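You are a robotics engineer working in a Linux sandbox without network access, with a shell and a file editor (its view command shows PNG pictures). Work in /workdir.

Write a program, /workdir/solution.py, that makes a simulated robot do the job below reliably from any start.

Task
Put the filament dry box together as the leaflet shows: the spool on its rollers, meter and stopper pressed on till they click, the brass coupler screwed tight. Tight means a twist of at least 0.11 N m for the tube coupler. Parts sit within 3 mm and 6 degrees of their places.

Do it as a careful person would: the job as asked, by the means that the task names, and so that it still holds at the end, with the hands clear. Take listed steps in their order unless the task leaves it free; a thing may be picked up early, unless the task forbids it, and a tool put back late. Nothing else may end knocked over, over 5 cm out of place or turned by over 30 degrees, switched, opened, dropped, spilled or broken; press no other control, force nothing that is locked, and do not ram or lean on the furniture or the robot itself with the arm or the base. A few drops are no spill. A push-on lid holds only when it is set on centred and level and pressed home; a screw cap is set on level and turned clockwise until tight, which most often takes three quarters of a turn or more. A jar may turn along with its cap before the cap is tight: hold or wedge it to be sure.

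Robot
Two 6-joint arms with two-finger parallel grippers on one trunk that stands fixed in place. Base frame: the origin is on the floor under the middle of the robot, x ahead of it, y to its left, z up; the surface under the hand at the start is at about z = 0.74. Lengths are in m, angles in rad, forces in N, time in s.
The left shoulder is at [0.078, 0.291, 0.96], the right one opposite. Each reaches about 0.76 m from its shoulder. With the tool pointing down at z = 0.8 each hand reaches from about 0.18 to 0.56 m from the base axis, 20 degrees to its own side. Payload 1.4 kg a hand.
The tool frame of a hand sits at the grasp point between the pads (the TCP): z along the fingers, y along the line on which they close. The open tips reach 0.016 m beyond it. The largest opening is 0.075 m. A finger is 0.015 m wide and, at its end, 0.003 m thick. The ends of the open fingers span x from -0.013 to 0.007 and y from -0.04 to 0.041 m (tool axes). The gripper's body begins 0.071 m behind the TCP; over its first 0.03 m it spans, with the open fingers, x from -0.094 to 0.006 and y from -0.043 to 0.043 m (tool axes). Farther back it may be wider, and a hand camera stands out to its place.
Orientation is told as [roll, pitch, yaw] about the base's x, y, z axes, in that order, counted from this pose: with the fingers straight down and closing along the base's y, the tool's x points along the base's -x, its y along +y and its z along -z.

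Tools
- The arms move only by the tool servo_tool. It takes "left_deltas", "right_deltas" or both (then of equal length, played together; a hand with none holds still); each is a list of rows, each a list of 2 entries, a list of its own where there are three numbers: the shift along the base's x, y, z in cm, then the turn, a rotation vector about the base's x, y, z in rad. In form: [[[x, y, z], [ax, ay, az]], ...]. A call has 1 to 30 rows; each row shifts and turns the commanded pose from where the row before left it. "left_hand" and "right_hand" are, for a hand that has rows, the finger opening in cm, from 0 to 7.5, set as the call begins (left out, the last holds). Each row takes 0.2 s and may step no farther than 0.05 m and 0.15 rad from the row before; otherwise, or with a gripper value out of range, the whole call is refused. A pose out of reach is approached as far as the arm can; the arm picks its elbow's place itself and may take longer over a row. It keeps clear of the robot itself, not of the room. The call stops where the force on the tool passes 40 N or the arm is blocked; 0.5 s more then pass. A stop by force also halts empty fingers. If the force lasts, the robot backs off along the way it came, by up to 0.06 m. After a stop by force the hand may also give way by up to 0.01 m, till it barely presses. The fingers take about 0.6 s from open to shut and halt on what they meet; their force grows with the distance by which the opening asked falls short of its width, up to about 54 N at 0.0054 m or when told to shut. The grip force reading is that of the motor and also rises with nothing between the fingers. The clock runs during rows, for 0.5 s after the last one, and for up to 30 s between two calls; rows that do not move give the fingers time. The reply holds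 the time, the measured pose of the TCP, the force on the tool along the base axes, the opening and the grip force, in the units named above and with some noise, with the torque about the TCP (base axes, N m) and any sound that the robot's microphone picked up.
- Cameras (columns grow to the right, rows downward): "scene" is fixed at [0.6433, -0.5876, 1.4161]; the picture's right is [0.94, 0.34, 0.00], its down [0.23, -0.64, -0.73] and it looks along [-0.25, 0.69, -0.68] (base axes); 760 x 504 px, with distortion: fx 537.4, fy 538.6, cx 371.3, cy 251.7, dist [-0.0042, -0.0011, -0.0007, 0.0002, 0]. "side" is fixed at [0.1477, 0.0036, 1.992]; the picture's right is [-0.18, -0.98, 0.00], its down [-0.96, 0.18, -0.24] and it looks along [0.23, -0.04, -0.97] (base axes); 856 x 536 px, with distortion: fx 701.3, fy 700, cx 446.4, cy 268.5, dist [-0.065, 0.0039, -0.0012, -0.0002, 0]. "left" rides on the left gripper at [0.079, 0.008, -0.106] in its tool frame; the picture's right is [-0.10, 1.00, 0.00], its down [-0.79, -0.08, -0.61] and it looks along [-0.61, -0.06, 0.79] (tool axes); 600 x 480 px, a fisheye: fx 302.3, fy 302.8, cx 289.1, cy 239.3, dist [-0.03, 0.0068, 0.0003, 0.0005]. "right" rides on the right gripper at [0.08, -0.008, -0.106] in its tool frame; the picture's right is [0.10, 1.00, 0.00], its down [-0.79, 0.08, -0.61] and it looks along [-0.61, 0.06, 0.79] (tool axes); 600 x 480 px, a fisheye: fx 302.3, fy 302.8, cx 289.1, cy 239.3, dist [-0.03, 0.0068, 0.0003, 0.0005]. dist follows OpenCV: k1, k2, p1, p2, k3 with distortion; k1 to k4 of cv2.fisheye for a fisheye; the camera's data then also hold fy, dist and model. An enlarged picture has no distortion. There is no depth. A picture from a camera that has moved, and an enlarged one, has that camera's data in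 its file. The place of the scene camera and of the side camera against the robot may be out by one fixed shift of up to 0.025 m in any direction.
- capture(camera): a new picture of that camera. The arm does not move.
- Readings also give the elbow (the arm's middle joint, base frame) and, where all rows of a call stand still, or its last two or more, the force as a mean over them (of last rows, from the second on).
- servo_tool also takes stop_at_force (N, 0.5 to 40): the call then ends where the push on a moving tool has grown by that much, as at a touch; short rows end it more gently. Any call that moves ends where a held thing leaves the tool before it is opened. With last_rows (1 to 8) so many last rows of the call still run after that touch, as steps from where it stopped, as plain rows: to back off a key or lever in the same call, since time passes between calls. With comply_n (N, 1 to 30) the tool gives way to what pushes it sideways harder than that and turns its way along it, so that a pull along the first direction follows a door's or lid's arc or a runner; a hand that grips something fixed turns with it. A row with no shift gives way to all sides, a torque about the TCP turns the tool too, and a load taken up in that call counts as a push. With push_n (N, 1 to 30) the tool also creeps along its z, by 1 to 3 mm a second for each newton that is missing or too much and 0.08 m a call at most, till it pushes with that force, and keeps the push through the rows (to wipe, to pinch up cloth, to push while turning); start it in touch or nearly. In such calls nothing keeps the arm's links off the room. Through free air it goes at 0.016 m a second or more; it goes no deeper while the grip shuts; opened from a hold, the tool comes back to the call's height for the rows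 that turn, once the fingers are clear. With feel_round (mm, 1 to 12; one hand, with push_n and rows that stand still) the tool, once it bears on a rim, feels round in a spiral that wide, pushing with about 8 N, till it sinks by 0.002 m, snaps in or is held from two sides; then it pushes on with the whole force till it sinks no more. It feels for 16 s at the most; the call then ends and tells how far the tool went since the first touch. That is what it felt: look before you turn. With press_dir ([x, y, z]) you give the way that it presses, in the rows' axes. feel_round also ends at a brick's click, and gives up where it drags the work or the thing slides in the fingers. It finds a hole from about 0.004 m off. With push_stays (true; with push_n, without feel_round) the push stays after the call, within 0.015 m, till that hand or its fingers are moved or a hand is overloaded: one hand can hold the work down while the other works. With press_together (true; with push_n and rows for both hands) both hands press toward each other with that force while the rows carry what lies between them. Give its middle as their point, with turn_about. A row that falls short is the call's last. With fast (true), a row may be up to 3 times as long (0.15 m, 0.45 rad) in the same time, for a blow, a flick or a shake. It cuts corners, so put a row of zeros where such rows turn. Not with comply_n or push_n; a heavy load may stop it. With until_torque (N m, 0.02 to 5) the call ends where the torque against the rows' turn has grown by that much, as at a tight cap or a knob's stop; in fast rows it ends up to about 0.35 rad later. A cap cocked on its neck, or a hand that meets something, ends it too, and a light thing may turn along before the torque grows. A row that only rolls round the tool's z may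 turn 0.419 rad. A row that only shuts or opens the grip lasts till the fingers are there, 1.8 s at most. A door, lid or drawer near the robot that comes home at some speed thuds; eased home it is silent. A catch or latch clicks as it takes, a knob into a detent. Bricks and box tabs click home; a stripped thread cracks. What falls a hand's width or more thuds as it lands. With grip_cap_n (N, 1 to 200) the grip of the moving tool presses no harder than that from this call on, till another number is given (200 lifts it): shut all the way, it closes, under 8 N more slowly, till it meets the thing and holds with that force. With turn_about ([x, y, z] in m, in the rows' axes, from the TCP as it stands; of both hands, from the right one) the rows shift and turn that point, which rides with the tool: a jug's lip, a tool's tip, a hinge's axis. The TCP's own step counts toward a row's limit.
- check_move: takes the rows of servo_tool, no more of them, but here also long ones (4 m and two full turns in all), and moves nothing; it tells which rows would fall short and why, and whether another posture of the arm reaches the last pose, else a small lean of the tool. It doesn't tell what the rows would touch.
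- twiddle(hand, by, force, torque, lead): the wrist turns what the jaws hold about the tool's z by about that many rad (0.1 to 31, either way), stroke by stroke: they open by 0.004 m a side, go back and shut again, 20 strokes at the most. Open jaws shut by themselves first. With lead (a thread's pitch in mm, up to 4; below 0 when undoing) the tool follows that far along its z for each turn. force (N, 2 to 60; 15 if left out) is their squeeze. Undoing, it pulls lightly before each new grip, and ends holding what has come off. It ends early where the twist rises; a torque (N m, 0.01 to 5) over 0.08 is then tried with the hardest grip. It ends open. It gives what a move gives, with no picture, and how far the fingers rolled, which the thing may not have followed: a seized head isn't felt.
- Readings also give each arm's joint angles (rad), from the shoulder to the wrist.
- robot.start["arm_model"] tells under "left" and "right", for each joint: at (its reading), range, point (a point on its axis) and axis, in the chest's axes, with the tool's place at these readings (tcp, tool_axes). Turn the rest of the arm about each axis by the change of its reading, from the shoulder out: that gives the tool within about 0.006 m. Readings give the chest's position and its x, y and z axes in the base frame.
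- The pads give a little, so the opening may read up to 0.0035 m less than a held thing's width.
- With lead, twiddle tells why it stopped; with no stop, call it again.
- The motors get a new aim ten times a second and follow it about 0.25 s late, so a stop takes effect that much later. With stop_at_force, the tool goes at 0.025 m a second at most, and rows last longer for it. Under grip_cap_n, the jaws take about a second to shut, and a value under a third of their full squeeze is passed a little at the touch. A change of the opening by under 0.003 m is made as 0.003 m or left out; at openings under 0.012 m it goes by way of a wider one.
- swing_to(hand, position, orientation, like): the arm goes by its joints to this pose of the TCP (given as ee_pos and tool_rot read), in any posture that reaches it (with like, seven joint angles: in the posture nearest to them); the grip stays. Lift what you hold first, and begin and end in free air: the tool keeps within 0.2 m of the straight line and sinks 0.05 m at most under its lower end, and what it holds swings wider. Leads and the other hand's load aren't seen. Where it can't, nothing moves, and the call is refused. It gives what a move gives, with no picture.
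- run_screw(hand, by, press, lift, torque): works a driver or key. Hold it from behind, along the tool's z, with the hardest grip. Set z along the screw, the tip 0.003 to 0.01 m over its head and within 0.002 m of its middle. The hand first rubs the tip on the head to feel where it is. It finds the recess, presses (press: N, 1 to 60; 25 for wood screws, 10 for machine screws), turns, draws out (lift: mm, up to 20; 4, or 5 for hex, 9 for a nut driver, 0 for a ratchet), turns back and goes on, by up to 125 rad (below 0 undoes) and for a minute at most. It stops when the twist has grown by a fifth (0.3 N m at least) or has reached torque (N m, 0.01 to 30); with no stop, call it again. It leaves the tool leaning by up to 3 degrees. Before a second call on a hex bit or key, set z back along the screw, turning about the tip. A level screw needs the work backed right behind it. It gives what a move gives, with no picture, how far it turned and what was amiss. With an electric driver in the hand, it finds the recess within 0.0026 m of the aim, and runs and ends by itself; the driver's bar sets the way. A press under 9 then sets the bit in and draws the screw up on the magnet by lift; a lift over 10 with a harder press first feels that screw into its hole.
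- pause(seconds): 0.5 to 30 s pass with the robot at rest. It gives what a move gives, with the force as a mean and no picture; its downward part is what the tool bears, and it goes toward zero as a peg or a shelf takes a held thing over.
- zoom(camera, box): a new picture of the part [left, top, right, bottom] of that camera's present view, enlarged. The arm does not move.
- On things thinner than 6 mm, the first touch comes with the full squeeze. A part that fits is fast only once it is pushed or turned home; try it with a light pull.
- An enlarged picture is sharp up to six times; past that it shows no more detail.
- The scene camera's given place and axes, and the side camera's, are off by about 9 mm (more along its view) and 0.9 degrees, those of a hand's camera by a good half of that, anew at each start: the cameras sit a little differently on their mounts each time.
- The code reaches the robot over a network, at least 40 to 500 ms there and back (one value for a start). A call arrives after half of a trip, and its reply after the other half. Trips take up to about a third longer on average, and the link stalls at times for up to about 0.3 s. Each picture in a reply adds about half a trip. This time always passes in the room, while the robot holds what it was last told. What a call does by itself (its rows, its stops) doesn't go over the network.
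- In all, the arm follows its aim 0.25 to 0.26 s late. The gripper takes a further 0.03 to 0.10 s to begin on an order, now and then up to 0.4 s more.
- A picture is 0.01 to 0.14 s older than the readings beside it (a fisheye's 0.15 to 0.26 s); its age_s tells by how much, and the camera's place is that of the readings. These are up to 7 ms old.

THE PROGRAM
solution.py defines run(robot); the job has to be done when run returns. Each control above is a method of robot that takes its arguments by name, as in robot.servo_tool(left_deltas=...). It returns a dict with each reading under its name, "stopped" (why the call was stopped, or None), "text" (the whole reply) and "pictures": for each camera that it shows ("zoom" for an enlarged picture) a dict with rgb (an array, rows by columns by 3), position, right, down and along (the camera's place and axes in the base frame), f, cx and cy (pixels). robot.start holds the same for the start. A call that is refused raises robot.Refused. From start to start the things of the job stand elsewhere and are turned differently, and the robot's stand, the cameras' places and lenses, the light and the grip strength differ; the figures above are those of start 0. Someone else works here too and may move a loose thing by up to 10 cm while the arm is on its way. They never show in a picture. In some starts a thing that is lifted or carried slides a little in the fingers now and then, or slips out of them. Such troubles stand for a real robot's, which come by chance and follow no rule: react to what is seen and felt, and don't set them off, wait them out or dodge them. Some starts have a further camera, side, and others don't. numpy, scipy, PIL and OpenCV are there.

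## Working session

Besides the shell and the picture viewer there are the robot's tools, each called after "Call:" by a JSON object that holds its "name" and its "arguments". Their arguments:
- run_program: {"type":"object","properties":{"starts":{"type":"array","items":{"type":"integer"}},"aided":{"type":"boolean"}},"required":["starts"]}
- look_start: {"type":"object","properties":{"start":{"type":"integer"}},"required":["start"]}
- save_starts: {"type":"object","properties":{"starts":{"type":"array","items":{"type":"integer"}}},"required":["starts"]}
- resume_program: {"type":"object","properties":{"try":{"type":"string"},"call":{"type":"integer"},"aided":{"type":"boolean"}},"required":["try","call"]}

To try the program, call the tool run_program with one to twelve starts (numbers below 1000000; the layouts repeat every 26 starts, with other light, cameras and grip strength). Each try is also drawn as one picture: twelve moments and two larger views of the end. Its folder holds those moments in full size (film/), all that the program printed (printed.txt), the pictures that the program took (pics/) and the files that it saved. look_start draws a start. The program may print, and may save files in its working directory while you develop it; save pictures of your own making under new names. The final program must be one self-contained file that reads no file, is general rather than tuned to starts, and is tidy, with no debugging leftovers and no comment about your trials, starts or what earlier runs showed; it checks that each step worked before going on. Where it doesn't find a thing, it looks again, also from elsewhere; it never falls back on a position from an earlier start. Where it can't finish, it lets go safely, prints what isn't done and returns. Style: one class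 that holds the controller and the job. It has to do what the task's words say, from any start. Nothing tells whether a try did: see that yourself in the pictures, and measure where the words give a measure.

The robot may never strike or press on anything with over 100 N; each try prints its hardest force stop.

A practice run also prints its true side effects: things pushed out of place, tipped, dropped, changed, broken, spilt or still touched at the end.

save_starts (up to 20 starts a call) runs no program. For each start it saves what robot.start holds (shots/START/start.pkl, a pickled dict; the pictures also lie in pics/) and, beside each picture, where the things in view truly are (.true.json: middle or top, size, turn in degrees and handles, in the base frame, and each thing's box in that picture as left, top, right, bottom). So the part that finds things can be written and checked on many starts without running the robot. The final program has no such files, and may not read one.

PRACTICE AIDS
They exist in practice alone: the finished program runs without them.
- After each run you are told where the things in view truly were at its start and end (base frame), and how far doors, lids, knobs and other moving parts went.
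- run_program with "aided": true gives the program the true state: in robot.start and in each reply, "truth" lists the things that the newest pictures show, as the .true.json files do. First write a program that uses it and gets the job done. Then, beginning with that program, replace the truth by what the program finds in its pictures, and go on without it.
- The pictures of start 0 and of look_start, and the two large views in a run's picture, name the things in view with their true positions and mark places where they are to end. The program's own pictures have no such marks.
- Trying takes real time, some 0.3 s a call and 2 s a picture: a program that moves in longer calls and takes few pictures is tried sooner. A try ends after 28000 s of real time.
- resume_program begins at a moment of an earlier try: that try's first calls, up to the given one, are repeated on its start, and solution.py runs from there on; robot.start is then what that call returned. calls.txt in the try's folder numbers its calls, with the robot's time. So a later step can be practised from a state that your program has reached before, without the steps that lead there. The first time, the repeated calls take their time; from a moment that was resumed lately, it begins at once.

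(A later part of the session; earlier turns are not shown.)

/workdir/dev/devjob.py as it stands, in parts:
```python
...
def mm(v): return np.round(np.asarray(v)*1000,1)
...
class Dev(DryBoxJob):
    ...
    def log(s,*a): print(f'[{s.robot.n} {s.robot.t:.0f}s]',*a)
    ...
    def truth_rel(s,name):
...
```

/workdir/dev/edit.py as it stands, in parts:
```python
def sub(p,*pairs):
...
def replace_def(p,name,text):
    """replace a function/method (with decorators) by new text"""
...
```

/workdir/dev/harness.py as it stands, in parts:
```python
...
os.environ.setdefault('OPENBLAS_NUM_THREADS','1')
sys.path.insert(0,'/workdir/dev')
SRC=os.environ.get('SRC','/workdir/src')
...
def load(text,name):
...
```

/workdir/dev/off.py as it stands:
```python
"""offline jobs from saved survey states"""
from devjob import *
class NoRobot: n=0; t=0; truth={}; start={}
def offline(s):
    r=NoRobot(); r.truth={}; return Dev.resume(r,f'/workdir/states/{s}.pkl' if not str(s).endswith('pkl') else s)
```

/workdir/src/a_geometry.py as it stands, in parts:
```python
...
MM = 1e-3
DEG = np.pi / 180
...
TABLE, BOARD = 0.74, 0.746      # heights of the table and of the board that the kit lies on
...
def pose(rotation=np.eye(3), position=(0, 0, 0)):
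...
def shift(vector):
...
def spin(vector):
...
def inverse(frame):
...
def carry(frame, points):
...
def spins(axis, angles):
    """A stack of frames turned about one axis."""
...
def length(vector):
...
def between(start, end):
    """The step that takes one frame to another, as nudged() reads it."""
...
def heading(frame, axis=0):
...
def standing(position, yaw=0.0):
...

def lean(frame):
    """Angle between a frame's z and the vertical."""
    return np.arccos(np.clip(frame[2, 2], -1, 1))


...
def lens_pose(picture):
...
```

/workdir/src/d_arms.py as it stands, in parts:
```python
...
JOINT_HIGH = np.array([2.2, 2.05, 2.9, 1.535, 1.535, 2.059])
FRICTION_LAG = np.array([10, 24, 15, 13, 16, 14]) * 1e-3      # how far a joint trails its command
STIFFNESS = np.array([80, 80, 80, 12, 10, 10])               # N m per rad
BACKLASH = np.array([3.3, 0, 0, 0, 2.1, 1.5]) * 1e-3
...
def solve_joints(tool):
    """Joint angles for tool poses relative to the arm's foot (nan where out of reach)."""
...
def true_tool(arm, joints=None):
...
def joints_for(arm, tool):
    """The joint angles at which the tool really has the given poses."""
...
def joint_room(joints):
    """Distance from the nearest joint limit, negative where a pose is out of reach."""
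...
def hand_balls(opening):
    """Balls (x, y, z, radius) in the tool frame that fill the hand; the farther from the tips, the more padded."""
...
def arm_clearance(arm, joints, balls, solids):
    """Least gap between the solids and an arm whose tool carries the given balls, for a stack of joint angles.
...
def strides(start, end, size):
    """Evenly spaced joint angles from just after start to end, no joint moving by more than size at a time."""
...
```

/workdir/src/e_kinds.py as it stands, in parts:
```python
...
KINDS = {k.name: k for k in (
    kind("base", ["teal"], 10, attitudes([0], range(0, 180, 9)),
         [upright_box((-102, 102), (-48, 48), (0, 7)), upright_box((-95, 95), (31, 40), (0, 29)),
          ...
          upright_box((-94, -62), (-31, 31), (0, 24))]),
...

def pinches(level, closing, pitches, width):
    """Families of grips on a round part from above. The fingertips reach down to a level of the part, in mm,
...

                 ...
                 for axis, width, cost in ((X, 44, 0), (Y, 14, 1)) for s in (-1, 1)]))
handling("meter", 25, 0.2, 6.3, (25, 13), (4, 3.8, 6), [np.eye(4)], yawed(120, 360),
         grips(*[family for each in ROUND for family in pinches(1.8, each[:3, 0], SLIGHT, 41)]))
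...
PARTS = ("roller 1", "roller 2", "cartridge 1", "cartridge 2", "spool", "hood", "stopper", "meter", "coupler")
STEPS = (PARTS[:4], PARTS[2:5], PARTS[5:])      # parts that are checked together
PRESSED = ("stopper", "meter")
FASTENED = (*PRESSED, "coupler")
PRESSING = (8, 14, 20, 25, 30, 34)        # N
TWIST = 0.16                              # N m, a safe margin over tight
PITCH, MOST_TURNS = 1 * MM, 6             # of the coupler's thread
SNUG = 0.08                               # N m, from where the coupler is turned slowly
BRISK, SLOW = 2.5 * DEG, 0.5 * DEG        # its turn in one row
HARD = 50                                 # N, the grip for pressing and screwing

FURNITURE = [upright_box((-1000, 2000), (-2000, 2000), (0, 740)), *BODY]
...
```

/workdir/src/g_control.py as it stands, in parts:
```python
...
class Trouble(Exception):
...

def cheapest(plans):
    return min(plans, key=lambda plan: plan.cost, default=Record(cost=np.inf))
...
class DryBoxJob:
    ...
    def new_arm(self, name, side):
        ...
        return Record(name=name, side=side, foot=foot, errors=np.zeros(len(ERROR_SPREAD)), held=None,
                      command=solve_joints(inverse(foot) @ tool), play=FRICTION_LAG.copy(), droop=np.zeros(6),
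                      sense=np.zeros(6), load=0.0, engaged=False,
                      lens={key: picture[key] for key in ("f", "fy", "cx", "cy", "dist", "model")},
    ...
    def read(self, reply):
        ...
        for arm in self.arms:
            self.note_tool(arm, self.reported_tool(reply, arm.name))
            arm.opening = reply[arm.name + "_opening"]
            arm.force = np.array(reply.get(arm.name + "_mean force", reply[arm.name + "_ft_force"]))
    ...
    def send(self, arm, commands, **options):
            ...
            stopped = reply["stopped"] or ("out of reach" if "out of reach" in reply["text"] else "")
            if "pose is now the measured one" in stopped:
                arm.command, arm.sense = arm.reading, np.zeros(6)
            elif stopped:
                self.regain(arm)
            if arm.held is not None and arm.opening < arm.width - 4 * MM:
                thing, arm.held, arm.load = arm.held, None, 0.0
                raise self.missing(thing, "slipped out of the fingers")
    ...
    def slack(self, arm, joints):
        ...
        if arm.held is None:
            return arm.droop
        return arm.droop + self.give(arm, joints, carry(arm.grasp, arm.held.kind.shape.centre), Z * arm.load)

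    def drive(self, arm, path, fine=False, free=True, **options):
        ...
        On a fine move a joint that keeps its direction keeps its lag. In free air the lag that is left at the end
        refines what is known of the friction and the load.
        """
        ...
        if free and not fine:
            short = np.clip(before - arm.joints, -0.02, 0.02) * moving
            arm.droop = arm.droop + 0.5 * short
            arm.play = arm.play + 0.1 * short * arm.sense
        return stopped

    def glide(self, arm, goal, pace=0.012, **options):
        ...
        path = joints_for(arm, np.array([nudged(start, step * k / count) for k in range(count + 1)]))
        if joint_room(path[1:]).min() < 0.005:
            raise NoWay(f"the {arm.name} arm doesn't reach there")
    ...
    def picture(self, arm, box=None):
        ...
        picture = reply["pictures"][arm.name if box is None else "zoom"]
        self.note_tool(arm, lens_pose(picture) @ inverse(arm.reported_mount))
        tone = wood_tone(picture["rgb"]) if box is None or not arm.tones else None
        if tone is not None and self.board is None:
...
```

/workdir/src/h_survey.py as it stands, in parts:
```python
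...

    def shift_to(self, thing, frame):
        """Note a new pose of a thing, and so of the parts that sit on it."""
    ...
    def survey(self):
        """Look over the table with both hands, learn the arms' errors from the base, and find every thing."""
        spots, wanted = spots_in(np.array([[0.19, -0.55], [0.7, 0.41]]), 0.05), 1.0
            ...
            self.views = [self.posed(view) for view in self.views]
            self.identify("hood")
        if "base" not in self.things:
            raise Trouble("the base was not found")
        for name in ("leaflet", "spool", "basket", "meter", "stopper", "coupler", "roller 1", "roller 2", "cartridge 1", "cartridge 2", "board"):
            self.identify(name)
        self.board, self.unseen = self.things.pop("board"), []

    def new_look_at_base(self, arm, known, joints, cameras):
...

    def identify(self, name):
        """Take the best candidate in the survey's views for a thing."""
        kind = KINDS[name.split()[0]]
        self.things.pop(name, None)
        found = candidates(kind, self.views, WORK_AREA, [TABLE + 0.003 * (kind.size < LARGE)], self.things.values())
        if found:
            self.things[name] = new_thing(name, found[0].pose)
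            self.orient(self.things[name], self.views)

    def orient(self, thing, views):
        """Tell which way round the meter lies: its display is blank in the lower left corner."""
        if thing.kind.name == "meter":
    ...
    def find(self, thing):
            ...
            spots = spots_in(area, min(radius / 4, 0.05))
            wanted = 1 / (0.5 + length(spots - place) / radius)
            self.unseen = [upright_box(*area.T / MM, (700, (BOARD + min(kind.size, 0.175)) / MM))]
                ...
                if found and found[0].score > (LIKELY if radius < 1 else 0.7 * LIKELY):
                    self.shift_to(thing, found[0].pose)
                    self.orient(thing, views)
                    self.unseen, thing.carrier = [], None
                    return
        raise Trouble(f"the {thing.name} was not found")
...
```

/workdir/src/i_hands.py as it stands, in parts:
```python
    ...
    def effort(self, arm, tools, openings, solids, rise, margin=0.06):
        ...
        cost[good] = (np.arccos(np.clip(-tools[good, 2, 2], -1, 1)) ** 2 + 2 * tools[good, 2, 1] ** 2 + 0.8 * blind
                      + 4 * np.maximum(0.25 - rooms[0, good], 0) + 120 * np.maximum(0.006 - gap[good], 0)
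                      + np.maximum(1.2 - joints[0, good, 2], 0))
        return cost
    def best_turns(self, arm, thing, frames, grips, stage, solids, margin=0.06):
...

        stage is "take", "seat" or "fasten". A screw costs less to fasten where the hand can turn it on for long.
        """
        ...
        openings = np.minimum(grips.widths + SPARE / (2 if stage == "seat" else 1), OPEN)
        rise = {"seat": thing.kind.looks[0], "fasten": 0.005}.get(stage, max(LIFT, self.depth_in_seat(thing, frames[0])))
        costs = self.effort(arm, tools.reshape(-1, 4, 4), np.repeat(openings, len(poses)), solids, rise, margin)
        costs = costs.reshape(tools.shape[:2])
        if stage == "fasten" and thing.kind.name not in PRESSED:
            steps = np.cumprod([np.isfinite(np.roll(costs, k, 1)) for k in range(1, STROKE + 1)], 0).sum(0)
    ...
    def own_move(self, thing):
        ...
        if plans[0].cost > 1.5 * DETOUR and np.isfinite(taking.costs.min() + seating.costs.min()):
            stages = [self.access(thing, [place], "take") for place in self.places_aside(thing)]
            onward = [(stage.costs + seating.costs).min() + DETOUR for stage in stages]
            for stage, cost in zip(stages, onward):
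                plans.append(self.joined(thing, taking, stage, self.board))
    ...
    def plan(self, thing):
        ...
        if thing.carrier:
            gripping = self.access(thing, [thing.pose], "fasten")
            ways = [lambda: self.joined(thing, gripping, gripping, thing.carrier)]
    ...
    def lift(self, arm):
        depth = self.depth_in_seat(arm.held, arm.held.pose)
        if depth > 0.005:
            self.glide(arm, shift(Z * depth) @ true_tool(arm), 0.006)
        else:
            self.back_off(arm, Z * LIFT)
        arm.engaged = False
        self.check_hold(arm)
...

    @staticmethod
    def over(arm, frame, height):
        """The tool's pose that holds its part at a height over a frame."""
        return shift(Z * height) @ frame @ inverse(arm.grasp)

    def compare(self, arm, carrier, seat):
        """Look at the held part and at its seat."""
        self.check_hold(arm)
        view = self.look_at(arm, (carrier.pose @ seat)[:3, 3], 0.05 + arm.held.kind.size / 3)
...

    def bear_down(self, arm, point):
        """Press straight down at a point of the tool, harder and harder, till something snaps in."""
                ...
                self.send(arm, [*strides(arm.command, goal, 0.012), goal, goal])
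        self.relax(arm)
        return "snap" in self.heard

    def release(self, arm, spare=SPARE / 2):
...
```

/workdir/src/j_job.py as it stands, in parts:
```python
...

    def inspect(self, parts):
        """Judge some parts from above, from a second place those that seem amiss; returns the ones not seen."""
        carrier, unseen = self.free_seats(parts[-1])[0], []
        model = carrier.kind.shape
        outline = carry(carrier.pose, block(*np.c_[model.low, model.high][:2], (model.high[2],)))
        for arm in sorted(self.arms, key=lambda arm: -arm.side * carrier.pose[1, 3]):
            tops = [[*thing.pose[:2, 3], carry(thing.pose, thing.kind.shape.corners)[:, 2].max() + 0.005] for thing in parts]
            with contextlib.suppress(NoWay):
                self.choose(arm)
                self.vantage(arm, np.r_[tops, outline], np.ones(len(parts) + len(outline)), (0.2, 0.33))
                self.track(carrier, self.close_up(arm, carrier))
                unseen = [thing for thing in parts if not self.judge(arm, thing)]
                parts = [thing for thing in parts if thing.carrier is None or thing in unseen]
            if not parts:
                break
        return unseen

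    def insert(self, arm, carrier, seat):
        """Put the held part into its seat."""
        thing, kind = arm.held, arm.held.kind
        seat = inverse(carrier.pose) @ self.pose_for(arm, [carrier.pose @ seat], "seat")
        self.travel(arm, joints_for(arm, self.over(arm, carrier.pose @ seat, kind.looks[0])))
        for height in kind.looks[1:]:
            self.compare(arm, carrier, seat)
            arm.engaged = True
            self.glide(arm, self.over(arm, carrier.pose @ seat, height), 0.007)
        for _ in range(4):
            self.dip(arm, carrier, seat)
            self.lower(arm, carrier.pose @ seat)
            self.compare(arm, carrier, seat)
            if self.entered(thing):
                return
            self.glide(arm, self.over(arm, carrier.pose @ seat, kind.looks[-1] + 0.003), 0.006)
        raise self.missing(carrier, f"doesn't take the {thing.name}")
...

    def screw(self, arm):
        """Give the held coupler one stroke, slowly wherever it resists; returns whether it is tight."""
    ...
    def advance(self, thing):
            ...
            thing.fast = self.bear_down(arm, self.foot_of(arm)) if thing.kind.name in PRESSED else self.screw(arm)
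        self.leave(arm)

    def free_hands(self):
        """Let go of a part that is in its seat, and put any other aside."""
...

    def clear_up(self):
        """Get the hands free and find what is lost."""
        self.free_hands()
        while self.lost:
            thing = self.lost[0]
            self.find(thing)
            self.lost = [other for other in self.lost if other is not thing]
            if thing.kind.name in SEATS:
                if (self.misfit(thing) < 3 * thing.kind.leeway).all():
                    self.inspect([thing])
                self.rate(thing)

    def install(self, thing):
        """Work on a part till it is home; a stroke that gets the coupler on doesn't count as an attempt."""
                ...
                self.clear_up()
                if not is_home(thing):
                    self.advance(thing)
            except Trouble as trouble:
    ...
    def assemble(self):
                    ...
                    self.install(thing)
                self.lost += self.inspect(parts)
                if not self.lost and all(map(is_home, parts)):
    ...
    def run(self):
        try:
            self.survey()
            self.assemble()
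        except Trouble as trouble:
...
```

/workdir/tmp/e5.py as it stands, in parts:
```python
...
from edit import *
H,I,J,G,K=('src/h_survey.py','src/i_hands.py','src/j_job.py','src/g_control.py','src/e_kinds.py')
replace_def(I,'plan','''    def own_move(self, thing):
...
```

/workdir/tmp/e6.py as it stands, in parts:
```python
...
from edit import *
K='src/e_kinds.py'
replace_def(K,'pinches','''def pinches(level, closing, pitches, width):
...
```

```bash
cd /workdir && cp -r src bak/src_s10a && cat > tmp/e1.py <<'EOF'
import sys; sys.path.insert(0,'/workdir/dev')
from edit import *
sub('d_arms.py',("np.array([10, 24, 15, 13, 16, 14])","np.array([8, 22, 14, 13, 16, 14])"))
sub('g_control.py',
 ("play=FRICTION_LAG.copy(), droop=np.zeros(6),\n                      sense=np.zeros(6), load=0.0, engaged=False,",
  "play=FRICTION_LAG.copy(),\n                      sense=np.zeros(6), load=0.0, engaged=False,"),
 ('''            if "pose is now the measured one" in stopped:
                arm.command, arm.sense = arm.reading, np.zeros(6)
            elif stopped:
''','''            if stopped:
'''),
 ('''            return arm.droop
        return arm.droop + self.give(''','''            return np.zeros(6)
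        return self.give('''),
 ('''            self.relax(arm)
            arm.engaged = True
            raise Bump(f"the {arm.name} hand met''','''            self.regain(arm)
            arm.engaged = True
            raise Bump(f"the {arm.name} hand met'''),
 ('''            short = np.clip(before - arm.joints, -0.02, 0.02) * moving
            arm.droop = arm.droop + 0.5 * short
            arm.play = arm.play + 0.1 * short * arm.sense
''','''            arm.play = arm.play + 0.2 * np.clip(before - arm.joints, -0.01, 0.01) * moving * arm.sense
'''),
 ("refines what is known of the friction and the load.","refines what is known of the friction."),
 ("if joint_room(path[1:]).min() < 0.005:","if joint_room(path[1:]).min() < np.clip(joint_room(path[0]), -0.02, 0.005):"),
 ('''        self.note_tool(arm, lens_pose(picture) @ inverse(arm.reported_mount))
''',''),
 ('''    @staticmethod
    def note_tool(arm, tool):
        arm.reading = solve_joints(inverse(arm.foot) @ tool)
        arm.joints = arm.reading - BACKLASH * np.tanh((arm.command - arm.reading) / 0.003)
        if arm.held is not None:
            arm.held.pose = true_tool(arm) @ arm.grasp

''',''),
 ('''            self.note_tool(arm, self.reported_tool(reply, arm.name))
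''','''            arm.reading = solve_joints(inverse(arm.foot) @ self.reported_tool(reply, arm.name))
            arm.joints = arm.reading - BACKLASH * np.tanh((arm.command - arm.reading) / 0.003)
            if arm.held is not None:
                arm.held.pose = true_tool(arm) @ arm.grasp
'''),
 ('''def cheapest(plans):''','''def unseat(thing):
    thing.carrier, thing.fast, thing.turned = None, False, 0.0


def cheapest(plans):'''),
)
sub('a_geometry.py',('''def lean(frame):
    """Angle between a frame's z and the vertical."""
    return np.arccos(np.clip(frame[2, 2], -1, 1))
''','''def footprint(frame):
    """The upright frame on the floor under a frame."""
    return standing(frame[:3, 3] * [1, 1, 0], heading(frame))
'''))
replace_def('h_survey.py','shift_to','''
    def move(self, thing, motion):
        """Note that a thing has moved, and so the parts that sit on it."""
        for each in self.things.values():
            if each is thing or rides_on(each, thing):
                each.pose = motion @ each.pose

    def shift_to(self, thing, frame):
        """Note a new pose of a thing. A seated hood takes the base along."""
        if thing.name == "hood" and thing.carrier:
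            self.move(thing.carrier, footprint(frame) @ inverse(footprint(thing.pose)))
        self.move(thing, frame @ inverse(thing.pose))
''')
replace_def('h_survey.py','identify','''
    def identify(self, name):
        """Take the best candidate in the survey's views for a thing; a part without a good one is to be looked for."""
        kind = KINDS[name.split()[0]]
        self.things.pop(name, None)
        found = candidates(kind, self.views, WORK_AREA, [TABLE + 0.003 * (kind.size < LARGE)], self.things.values())
        if found:
            self.things[name] = new_thing(name, found[0].pose)
            self.orient(self.things[name], self.views)
        return bool(found) and found[0].score > 0.7 * LIKELY
''')
sub('h_survey.py',
 ('''"""Take the best candidate in the survey's views for a thing; a part without a good one is to be looked for."""''',
  '''"""Take the best candidate in the survey's views for a thing; returns whether it is a good one."""'''),
 ('''            self.identify("hood")
        if "base" not in self.things:
            raise Trouble("the base was not found")
        for name in ("leaflet", "spool", "basket", "meter", "stopper", "coupler", "roller 1", "roller 2", "cartridge 1", "cartridge 2", "board"):
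            self.identify(name)
        self.board, self.unseen = self.things.pop("board"), []
''','''            sure = self.identify("hood")
        doubtful = ["hood"] * (not sure) + [name for name in SEARCH_ORDER if not self.identify(name) and name in PARTS]
        if "base" not in self.things or "board" not in self.things:
            return False
        self.board, self.unseen = self.things.pop("board"), []
        self.lost = [self.things.setdefault(name, new_thing(name, shift(-Z) @ self.board.pose)) for name in doubtful]
        return True
'''),
 ('''learn the arms' errors from the base, and find every thing."""''','''learn the arms' errors from the base, and find the things.

        Returns whether the base and its board were found; parts that were not are noted as lost.
        """'''),
 ('''                    self.shift_to(thing, found[0].pose)
                    self.orient(thing, views)
                    self.unseen, thing.carrier = [], None
''','''                    keeps_way = thing.name == "base" or thing.name == "hood" and thing.carrier is not None
                    turned_round = keeps_way and found[0].pose[:3, 0] @ thing.pose[:3, 0] < 0
                    self.shift_to(thing, found[0].pose @ spin(Z * np.pi * turned_round))
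                    self.orient(thing, views)
                    self.unseen = []
'''),
 ("wanted = 1 / (0.5 + length(spots - place) / radius)","wanted = 1 / (0.5 + length(spots[:, :2] - place[:2]) / radius)"),
)
sub('e_kinds.py',
 ('''STEPS = (PARTS''','''SEARCH_ORDER = ("leaflet", "spool", "basket", "meter", "stopper", "coupler", *PARTS[:4], "board")
STEPS = (PARTS'''),
 ('''PRESSING = (8, 14, 20, 25, 30, 34)        # N
TWIST = 0.16                              # N m, a safe margin over tight
PITCH, MOST_TURNS = 1 * MM, 6             # of the coupler's thread
SNUG = 0.08                               # N m, from where the coupler is turned slowly
BRISK, SLOW = 2.5 * DEG, 0.5 * DEG        # its turn in one row
HARD = 50                                 # N, the grip for pressing and screwing
''','''PRESSING = (9, 15, 21, 26, 31, 35, 39)    # N
BRISK = Record(step=2.5 * DEG, rows=10, torque=0.08)      # how the coupler is turned till it resists (N m)
SLOW = Record(step=0.5 * DEG, rows=28, torque=0.17)       # and from there on, to a safe margin over tight
STUCK = 0.27                              # N m, a reading that friction alone doesn't give
MOST_TURNS = 6
HARD, BEARING = 50, 4.5                   # N, the grip and the push while screwing
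'''),
 ('''def pinches(level''','''# Poses of the shut hand that put the lowest edge of its fingertips on the origin, from above.
TIPS = np.array([0.6, 0, 16]) * MM
POKES = np.array([spin(Z * yaw * DEG) @ spin(Y * (180 + pitch) * DEG) @ shift(X * np.sign(pitch) * 4 * MM - TIPS)
                  for yaw in range(0, 360, 15) for pitch in range(-45, 36, 10)])


def pinches(level'''),
 ('handling("meter", 25, 0.2, 6.3, (25, 13), (4, 3.8, 6)','handling("meter", 25, 0.2, 6.3, (25, 13), (4, 3.8, 5)'),
)
sub('i_hands.py',
 ("+ 4 * np.maximum(0.25 - rooms[0, good], 0) + 120 * np.maximum(0.006 - gap[good], 0)\n                      + np.maximum(1.2 - joints[0, good, 2], 0))",
  "+ 4 * np.maximum(0.25 - rooms[0, good], 0) + 5 * np.maximum(0.16 - rooms.min(0)[good], 0)\n                      + 120 * np.maximum(0.006 - gap[good], 0) + np.maximum(1.2 - joints[0, good, 2], 0))"),
 ('''if stage == "fasten" and thing.kind.name not in PRESSED:''','''if stage == "screw":'''),
 ('''stage is "take", "seat" or "fasten". A screw costs less to fasten where the hand can turn it on for long.''',
  '''stage is "take", "seat" or "screw". Screwing costs less where the hand can turn on for long.'''),
 ('"fasten": 0.005','"screw": 0.005'),
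 ('self.access(thing, [thing.pose], "fasten")','self.access(thing, [thing.pose], "screw")'),
 ('''            stages = [self.access(thing, [place], "take") for place in self.places_aside(thing)]
''','''            stages = [self.access(thing, [place], "take") for place in self.places_aside(thing)
                      if length(between(place, thing.pose) * np.repeat([1, 0.1], 3)) > 0.03]
'''),
 ('''        depth = self.depth_in_seat(arm.held, arm.held.pose)
        if depth > 0.005:
            self.glide(arm, shift(Z * depth) @ true_tool(arm), 0.006)
        else:
            self.back_off(arm, Z * LIFT)
''','''        depth = self.depth_in_seat(arm.held, arm.held.pose)
        self.back_off(arm, Z * (depth if depth > 0.005 else LIFT))
'''),
)
replace_def('i_hands.py','bear_down','''
    def bear_down(self, arm):
        """Press straight down with the fingertips, harder and harder, till something snaps in or the arm can do no more."""
        start, lead = true_tool(arm), np.zeros(6)
        with contextlib.suppress(Bump):
            for force in PRESSING:
                if "snap" not in self.heard:
                    sunk = (carry(true_tool(arm), TIPS) - carry(start, TIPS)) * Z
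                    joints = joints_for(arm, shift(sunk) @ start)
                    lead = lead + 0.7 * (joints - arm.joints)
                    goal = joints + lead + self.give(arm, joints, TIPS, -Z * force)
                    self.send(arm, [*strides(arm.command, goal, 0.012), goal, goal])
''')
for n in ('rate','twist'): replace_def('j_job.py',n,'')
replace_def('j_job.py','judge','''
    def is_seated(self, thing):
        """Whether a part seems to be in a seat; one that was so before is given more leeway."""
        return (self.misfit(thing) < thing.kind.leeway * (2 if thing.carrier else 1)).all()

    def judge(self, arm, thing):
        """From a picture of a part and its carrier together: "seated", "amiss" or "unseen"."""
        carrier, view = self.free_seats(thing)[0], self.close_up(arm, thing, 0.045)
        self.track(carrier, view)
        if not self.refit(thing, view):
            return "unseen"
        if not self.is_seated(thing):
            return "amiss"
        thing.carrier = carrier
        return "seated"
''')
replace_def('j_job.py','inspect','''
    def inspect(self, parts):
        """Judge some parts from above, from a second place those that don't seem seated, and note what is to be done.

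        A part that is fast can't have shifted on its carrier: there it is the carrier that is looked for anew.
        """
        carrier, verdicts = self.free_seats(parts[-1])[0], {}
        model = carrier.kind.shape
        outline = carry(carrier.pose, block(*np.c_[model.low, model.high][:2], (model.high[2],)))
        for arm in sorted(self.arms, key=lambda arm: -arm.side * carrier.pose[1, 3]):
            tops = [[*thing.pose[:2, 3], carry(thing.pose, thing.kind.shape.corners)[:, 2].max() + 0.005] for thing in parts]
            with contextlib.suppress(NoWay):
                self.choose(arm)
                self.vantage(arm, np.r_[tops, outline], np.ones(len(parts) + len(outline)), (0.2, 0.33))
                if self.track(carrier, self.close_up(arm, carrier)):
                    verdicts.update({thing.name: self.judge(arm, thing) for thing in parts})
            parts = [thing for thing in parts if verdicts.get(thing.name) != "seated"]
            if not parts:
                return
        for thing in parts:
            if verdicts.get(thing.name) == "unseen":
                self.lost.append(thing)
            elif not verdicts or thing.fast or thing.turned > 0.3:
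                self.lost.append(carrier)
            else:
                unseat(thing)

    def leave(self, arm, thing):
        """Take the hand off a part in its seat, and see how it lies."""
        self.release(arm)
        if self.judge(arm, thing) != "seated":
            self.inspect([thing])
''')
s=open('/workdir/src/j_job.py').read()
a=s.index('    def screw(self'); b=s.index('    def free_hands(')
s=s[:a]+'''    def best_poke(self, thing):
        """The arm and the pose of the shut hand, from a part's top, in which pressing on it bends the arm least."""
        tools, options = shift(top_of(thing)) @ POKES, []
        for arm in self.arms:
            costs = self.effort(arm, tools, np.zeros(len(tools)), self.obstacles(thing), 0.005)
            for k in np.flatnonzero(np.isfinite(costs)):
                joints = joints_for(arm, tools[k])
                aim = joints + self.give(arm, joints, TIPS, -Z * PRESSING[-1])
                cost = costs[k] + 40 * length(between(tools[k], true_tool(arm, aim))[:3]) + 20 * max(0, 0.05 - joint_room(aim))
                options.append(Record(arm=arm, poke=POKES[k], cost=cost))
        if not options:
            raise NoWay(f"no hand gets at the {thing.name} to press it")
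        return cheapest(options)

    def press(self, thing):
        """Press a seated part home with the shut fingertips."""
        best = self.best_poke(thing)
        arm = best.arm
        self.choose(arm)
        self.travel(arm, joints_for(arm, shift(top_of(thing)) @ best.poke @ shift(-Z * STANDOFF)), 0)
        if self.judge(arm, thing) != "seated":
            return self.inspect([thing])
        arm.engaged, touch = True, shift(top_of(thing)) @ best.poke
        self.glide(arm, shift(Z * 0.007) @ touch, 0.008)
        self.settle(arm, shift(Z * 0.006) @ touch, TIPS, (1.2 * MM, 2.5 * MM, 0.05), 4)
        self.glide(arm, shift(-Z * 0.002) @ touch, 0.003, fine=True, free=False)
        self.bear_down(arm)
        thing.fast = "snap" in self.heard
        self.leave(arm, thing)

    def stroke(self, arm, pace):
        """Joint angles that turn the held coupler on clockwise for one call, as far as there is room."""
        axis = shift(arm.held.pose[:3, 3])
        path = joints_for(arm, axis @ spins(Z, -np.arange(pace.rows + 1) * pace.step) @ inverse(axis) @ true_tool(arm))
        free = joint_room(path) > 0.02
        free[free] = arm_clearance(arm, path[free], hand_balls(arm.width + SPARE / 2), self.obstacles()) > -0.003
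        return path[1:1 + np.append(free[1:], False).argmin()] - path[0] + arm.joints

    def screw(self, arm):
        """Turn the held coupler as far as the wrist goes, bearing on it lightly; returns whether it is tight.

        It is so when, after a first resistance, it has withstood the full twist three times running.
        """
        thing, arm.load, stops = arm.held, -BEARING, 0
        self.grip(arm, 0, grip_cap_n=HARD)
        while stops < 4:
            pace, before = SLOW if stops else BRISK, true_tool(arm)
            path = self.stroke(arm, pace)
            if len(path) < 2:
                return False
            resisted = self.drive(arm, path, free=False, until_torque=pace.torque)
            if abs(arm.torque[2]) > STUCK:
                resisted = True
                self.regain(arm)
            turned = -between(before, true_tool(arm))[5]
            if not resisted and turned < 0.25 * len(path) * pace.step:
                return False
            thing.turned += turned / (2 * np.pi)
            stops = stops + 1 if resisted else 0
        return True

    def advance(self, thing):
        """Make the next move toward a part's being home."""
        if thing.carrier and thing.name in PRESSED:
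            return self.press(thing)
        plan, self.heard = self.plan(thing), ""
        arm = plan.arm
        self.grasp(plan)
        if plan.carrier is self.board:
            self.lift(arm)
            return self.put_aside(arm, [self.board.pose @ plan.seat])
        if thing.carrier is None:
            self.lift(arm)
            self.insert(arm, plan.carrier, plan.seat)
        if thing.name == "coupler":
            thing.carrier = plan.carrier
            thing.fast = self.screw(arm)
        self.leave(arm, thing)

'''+s[b:]
open('/workdir/src/j_job.py','w').write(s)
replace_def('j_job.py','clear_up','''
    def clear_up(self):
        """Get the hands free and find what is lost."""
        self.free_hands()
        for name in dict.fromkeys(thing.name for thing in self.lost):
            thing = self.things[name]
            self.find(thing)
            self.lost = [other for other in self.lost if other is not thing]
            if name in PARTS and (self.misfit(thing)[:2] < 0.015).all():
                self.inspect([thing])
            else:
                unseat(thing)
''')
sub('j_job.py',
 ("                self.leave(arm)\n","                self.leave(arm, arm.held)\n"),
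 ("                if not is_home(thing):\n                    self.advance","                if not self.lost and not is_home(thing):\n                    self.advance"),
 ("self.lost += self.inspect(parts)","self.inspect(parts)"),
 ("            self.survey()\n","            if not (self.survey() or self.survey()):\n                raise Trouble(\"the base and its board were not found\")\n"),
)
sub('g_control.py',('''def cheapest(plans):''','''def top_of(thing):
    return carry(thing.pose, Z * thing.kind.shape.high[2])


def cheapest(plans):'''))
EOF
python3 tmp/e1.py && grep -n "lean(\|PITCH\|SNUG\|TWIST\|note_tool\|droop" src/*.py dev/*.py | head; cat dev/harness.py | head -60
```

```text
"""dev harness: loads src/*.py, records replies, replays them"""
import sys,os,glob,pickle,time,traceback,shutil
os.environ.setdefault('OPENBLAS_NUM_THREADS','1')
sys.path.insert(0,'/workdir/dev')
SRC=os.environ.get('SRC','/workdir/src')
SOURCE=''.join(open(f).read() for f in sorted(glob.glob(SRC+'/[a-y]*.py')))
def load(text,name):
    open(name,'w').write(text); exec(compile(text,name,'exec'),globals())
load(SOURCE,os.path.abspath('loaded.py') if '/runs/' in os.getcwd() else '/workdir/tmp/loaded.py')
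cv2.setNumThreads(1)
np.set_printoptions(suppress=True,precision=1,linewidth=170)
NAMES={'roller base':'base','clear hood':'hood','sample spool':'spool','spool roller':'roller','desiccant cartridge':'cartridge','humidity meter':'meter','outlet stopper':'stopper','tube coupler':'coupler','dry box leaflet':'leaflet','shirt basket':'basket'}
class Tap:
    """wraps the robot; keeps replies (without pixels) and the newest truth"""
    def __init__(s,robot):
        s.r=robot; s.start=robot.start; s.Refused=robot.Refused; s.log=[]; s.truth={}; s.n=0; s.t=0; s.note(robot.start)
    def note(s,r):
        s.t=r.get('t',s.t); new={}
        for t in r.get('truth') or []:
            if t['name'] in NAMES: new.setdefault(NAMES[t['name']],[]).append(t)
        for k,v in new.items():
            if k in('roller','cartridge') and len(v)<2:
                v=v+sorted(s.truth.get(k,[]),key=lambda t:-length(np.subtract(t['centre'],v[0]['centre'])))[:1]
            s.truth[k]=v
    def __getattr__(s,name):
        def f(**k):
            s.n+=1
            try: r=getattr(s.r,name)(**k)
            except s.Refused as e: s.log.append((name,k,str(e))); raise
            c=dict(r)
            if 'pictures' in c: c['pictures']={a:{x:y for x,y in p.items() if x!='rgb'} for a,p in c['pictures'].items()}
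            s.log.append((name,k,c)); s.note(r); return r
        return f
    def save(s): pickle.dump(dict(start=dict(s.start),log=s.log),open('tape.pkl','wb'))
class Done(BaseException): pass
class Replay:
    class Refused(Exception): pass
    def __init__(s,folder,stop=10**9):
        d=pickle.load(open(folder+'/tape.pkl','rb')); s.start=d['start']; s.log=d['log']; s.i=0; s.folder=folder; s.stop=stop
        s.files=[f for f in sorted(glob.glob(folder+'/pics/*.png'),key=lambda f:int(os.path.basename(f).split('_')[0])) if not os.path.basename(f).startswith('000_')]
        s.files=s.files[-sum(len(r.get('pictures') or {}) for _,_,r in s.log if not isinstance(r,str)):]
    def __getattr__(s,name):
        def f(**k):
            if s.i>=min(len(s.log),s.stop): raise Done('end of tape')
            n,kk,r=s.log[s.i]; s.i+=1
            if n!=name: raise Done(f'diverged at {s.i}: {name} vs {n}')
            if isinstance(r,str): raise s.Refused(r)
            r=dict(r)
            if r.get('pictures'): r['pictures']={a:{**p,'rgb':cv2.imread(s.files.pop(0))[...,::-1].copy()} for a,p in r['pictures'].items()}
            return r
        return f
def centre_of(thing,frame=None):
    frame=thing.pose if frame is None else frame
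    return carry(frame,thing.kind.shape.centre)
def overlay(view,items,k=1,crop=False):
    im=np.clip(view.rgb.astype(np.float32)*170/np.exp(view.tone[1]),0,255).astype(np.uint8)
    im=cv2.resize(im,None,fx=k,fy=k,interpolation=cv2.INTER_CUBIC); allp=[]
    for n,(model,frame) in enumerate(items):
        pixel=length(carry(frame,model.centre)-view.pose[:3,3])/view.lens['f']
        e=visible_edges(model,frame,view,max(.3*MM,pixel*.5),int(np.clip(length(model.high-model.low)/pixel*k*1.2,60,900)),[it for j,it in enumerate(items) if j!=n])
```

```bash
cd /workdir && python3 - <<'EOF'
import sys; sys.path.insert(0,'/workdir/dev')
from edit import *
p='/workdir/dev/devjob.py'
replace_def(p,'rate','''
    def judge(s,arm,thing):
        r=super().judge(arm,thing); m=s.misfit(thing); s.log('  judge',thing.name,r,mm(m[:2]),f'{m[2]/DEG:.1f}deg',thing.fast,f'{thing.turned:.2f}',s.truth_rel(thing.kind.name)); return r
    def best_poke(s,thing):
        r=super().best_poke(thing); s.log('PRESS',thing.name,r.arm.name,f'cost {r.cost:.2f} tilt {np.arccos(-r.poke[2,2])/DEG:.0f}'); return r
''')
replace_def(p,'bear_down','''
    def bear_down(s,arm):
        s._press=(true_tool(arm),TIPS)
        try: return super().bear_down(arm)
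        finally: s._press=None
''')
EOF
cat > tmp/p3.py <<'EOF'
import sys; sys.path.insert(0,'/workdir/dev')
from off import *
for s in sys.argv[1:]:
    job=offline(s); t0=time.process_time()
    for way in (0,1):
        for n in PARTS:
            th=job.things[n]; th.carrier=None
        for n in PARTS:
            th=job.things[n]; c,ss=job.free_seats(th); th.pose=ss[way if n=='hood' else 0]; th.carrier=c
        for n in PRESSED:
            try:
                b=job.best_poke(job.things[n]); T=shift(top_of(job.things[n]))@b.poke; q=joints_for(b.arm,T); aim=q+job.give(b.arm,q,TIPS,-Z*39)
                print('   lead',mm(between(T,true_tool(b.arm,aim))),'room',joint_room(aim).round(2))
            except Trouble as e: print(e)
    print(s,time.process_time()-t0)
EOF
python3 tmp/p3.py 0 5 9 10; (python3 tmp/p2.py 0 1 2 3 4 5 6 7 8 > tmp/p2a.txt &  python3 tmp/p2.py 9 10 12 13 14 16 21 22 23 > tmp/p2b.txt; wait); cat tmp/p2a.txt tmp/p2b.txt
```

```text
[0 0s] PRESS stopper right cost 8.01 tilt 25
   lead [ -91.   -67.6 -146.2 -362.8  475.9   -7.6] room 0.3
[0 0s] PRESS meter right cost 5.52 tilt 15
   lead [ -60.8  -28.2 -113.8 -167.1  359.3   -1.5] room 0.31
[0 0s] PRESS stopper right cost 5.17 tilt 15
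   lead [ -56.5  -25.7 -108.7 -153.4  336.5   -2.4] room 0.33
[0 0s] PRESS meter left cost 7.47 tilt 25
   lead [ -77.    66.3 -139.6  367.5  412.1    3.3] room 0.26
0 0.427945384
[47 0s] PRESS stopper left cost 7.63 tilt 25
   lead [ -83.9   66.  -140.7  358.8  436.8    8.4] room 0.28
[47 0s] PRESS meter left cost 4.82 tilt 15
   lead [ -48.3   35.5 -102.6  208.   284.5    4.5] room 0.33
[47 0s] PRESS stopper left cost 4.77 tilt 15
   lead [-51.9  33.6 -99.8 191.7 298.4   4.2] room 0.37
[47 0s] PRESS meter left cost 7.51 tilt 25
   lead [ -95.8   38.4 -139.5  193.5  518.5    0.2] room 0.28
5 0.545001649
[0 0s] PRESS stopper left cost 9.66 tilt 35
   lead [-127.4   65.3 -167.   349.3  620.6   27.1] room 0.28
[0 0s] PRESS meter right cost 10.32 tilt 35
   lead [-136.7  -84.1 -176.6 -418.1  654.7  -13.9] room 0.33
[0 0s] PRESS stopper left cost 9.65 tilt 35
   lead [-131.2   65.7 -166.5  295.9  656.1  -13.7] room 0.35
[0 0s] PRESS meter left cost 8.34 tilt 25
   lead [-111.1   42.7 -149.3  222.   573.     7.7] room 0.27
9 0.1709851360000001
[41 0s] PRESS stopper right cost 7.21 tilt 25
   lead [ -85.8  -41.1 -136.3 -212.8  473.6   -4. ] room 0.25
[41 0s] PRESS meter right cost 6.43 tilt 15
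   lead [ -68.8  -25.6 -127.3 -150.5  405.8   -3.6] room 0.26
[41 0s] PRESS stopper right cost 5.71 tilt 15
   lead [ -64.2  -24.4 -117.  -140.8  372.9   -3.7] room 0.31
[41 0s] PRESS meter right cost 6.32 tilt 15
   lead [ -60.   -42.  -126.7 -247.1  354.6   -4.2] room 0.26
10 0.35908425899999985
 0 | rol sto:r1.8/30 r0.4/10 | rol r0.5/11 | car r1.6/52 | car r0.8/31 | spo r0.2/5 | hoo l1.6/51 | sto r0.8/30 | met r0.6/25 | cou l0.6/19 | turn 4.6 12
 1 | rol r0.8/29 | rol r0.6/8 | car r0.6/29 | car r6.4/2 r4.0/50 l0.0/0 | spo r0.1/1 | hoo l0.7/34 | sto l0.6/18 | met l0.8/30 | cou l0.2/0 | turn 2.8 16
 2 | rol r0.3/16 | rol r0.9/18 | car r0.3/5 | car l3.7/40 l0.2/20 | spo r0.5/5 | hoo l1.7/49 | sto l0.9/30 | met r0.6/20 | cou l0.5/20 | turn 4.3 10
 3 | rol r0.6/24 | rol spo:r4.2/7H r1.3/31 | car l0.0/1 | car l2.6/31 | spo l0.1/5 | hoo l1.2/45 | sto l0.9/29 | met r3.1/29 l0.4/20 | cou l1.8/17 | turn 6.5 20
 4 | rol r0.4/18 | rol r0.8/20 | car l0.1/9 | car l1.4/39 | spo r0.5/13 | hoo l1.0/40 | sto l0.6/19 | met l1.5/31 | cou l0.4/9 | turn 3.6 8
 5 | rol r0.4/14 | rol r0.9/15 | car r0.1/9 | car l1.5/40 | spo r0.2/3 | hoo l0.7/35 | sto l0.3/0 | met l0.7/30 | cou l0.5/10 | turn 3.2 10
 6 | rol met:r0.8/19 r0.0/2 | rol r0.7/10 | car r0.0/1 | car r0.6/21 | spo r4.8/10H r0.0/0 | hoo r0.5/30 | sto r0.6/22 | met r0.5/20 | cou r0.4/11 | turn 3.7 14
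 7 | rol cou:l1.2/22 r1.1/23 | rol l0.6/15 | car r0.3/19 | car l0.5/20 | spo r5.0/3H l0.2/0 | hoo l2.8/49 | sto r2.3/50 | met l0.8/27 | cou l0.5/10 | turn 3.7 28
 8 | rol r0.5/25 | rol r0.8/20 | car r0.3/19 | car r8.4/51 r4.7/50 l0.2/0 | spo r0.0/1 | hoo l1.0/41 | sto r3.1/15 | met l2.4/3 l0.3/10 | cou r0.8/20 | turn 2.7 78
 9 | rol r1.5/20 | rol r2.2/32 | car r0.8/30 | car hoo:l5.0/25 r3.6/60 | spo r6.1/9H r1.2/5 | hoo l4.9/25 l1.5/50 | sto r1.1/39 | met l1.0/30 | cou r1.3/37 | turn 6.7 27
10 | rol r0.6/10 | rol r0.3/17 | car l0.2/14 | car r0.2/21 | spo r0.4/5 | hoo r1.5/45 | sto l4.8/6 r1.7/50 | met r0.5/18 | cou r1.2/29 | turn 4.8 29
12 | rol r0.3/7 | rol r0.0/1 | car r0.0/1 | car r0.5/19 | spo r0.0/1 | hoo r0.7/30 | sto r0.3/1 | met r0.7/19 | cou r0.3/9 | turn 2.4 9
13 | rol l0.3/10 | rol r0.2/15 | car l2.4/10 l0.1/10 | car l2.7/20 l0.2/10 | spo r0.3/5 | hoo l0.4/26 | sto l0.2/3 | met r1.6/11 | cou l0.4/12 | turn 2.4 16
14 | rol r0.2/10 | rol r0.3/17 | car l0.0/1 | car r0.7/31 | spo r0.1/1 | hoo l0.7/33 | sto l1.2/23 | met l2.4/8 l0.2/10 | cou l0.9/22 | turn 5.0 15
16 | rol sto:r3.7/29 met:r0.5/9 r0.1/1 | rol r0.1/15 | car r0.0/2 | car r0.6/30 | spo r5.2/1H r0.0/5 | hoo r1.4/40 | sto r1.8/50 | met r0.5/20 | cou r0.2/9 | turn 3.6 14
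21 | rol r0.2/14 | rol r0.2/6 | car r0.2/19 | car r1.9/20 | spo r0.0/1 | hoo r1.1/35 | sto r0.3/2 | met l0.8/32 | cou r1.1/29 | turn 2.7 9
22 | rol r0.2/4 | rol r0.9/31 | car r0.2/1 | car r0.3/20 | spo r0.0/3 | hoo r1.5/30 | sto r0.4/10 | met r0.2/2 | cou r0.7/18 | turn 4.8 8
23 | rol sto:r3.4/16 r0.0/2 | rol r4.6/38 r0.1/0 | car r0.6/18 | car r0.1/9 | spo r0.0/0 | hoo l1.0/40 | sto r1.9/30 | met r0.6/2 | cou r0.7/14 | turn 2.4 20
```

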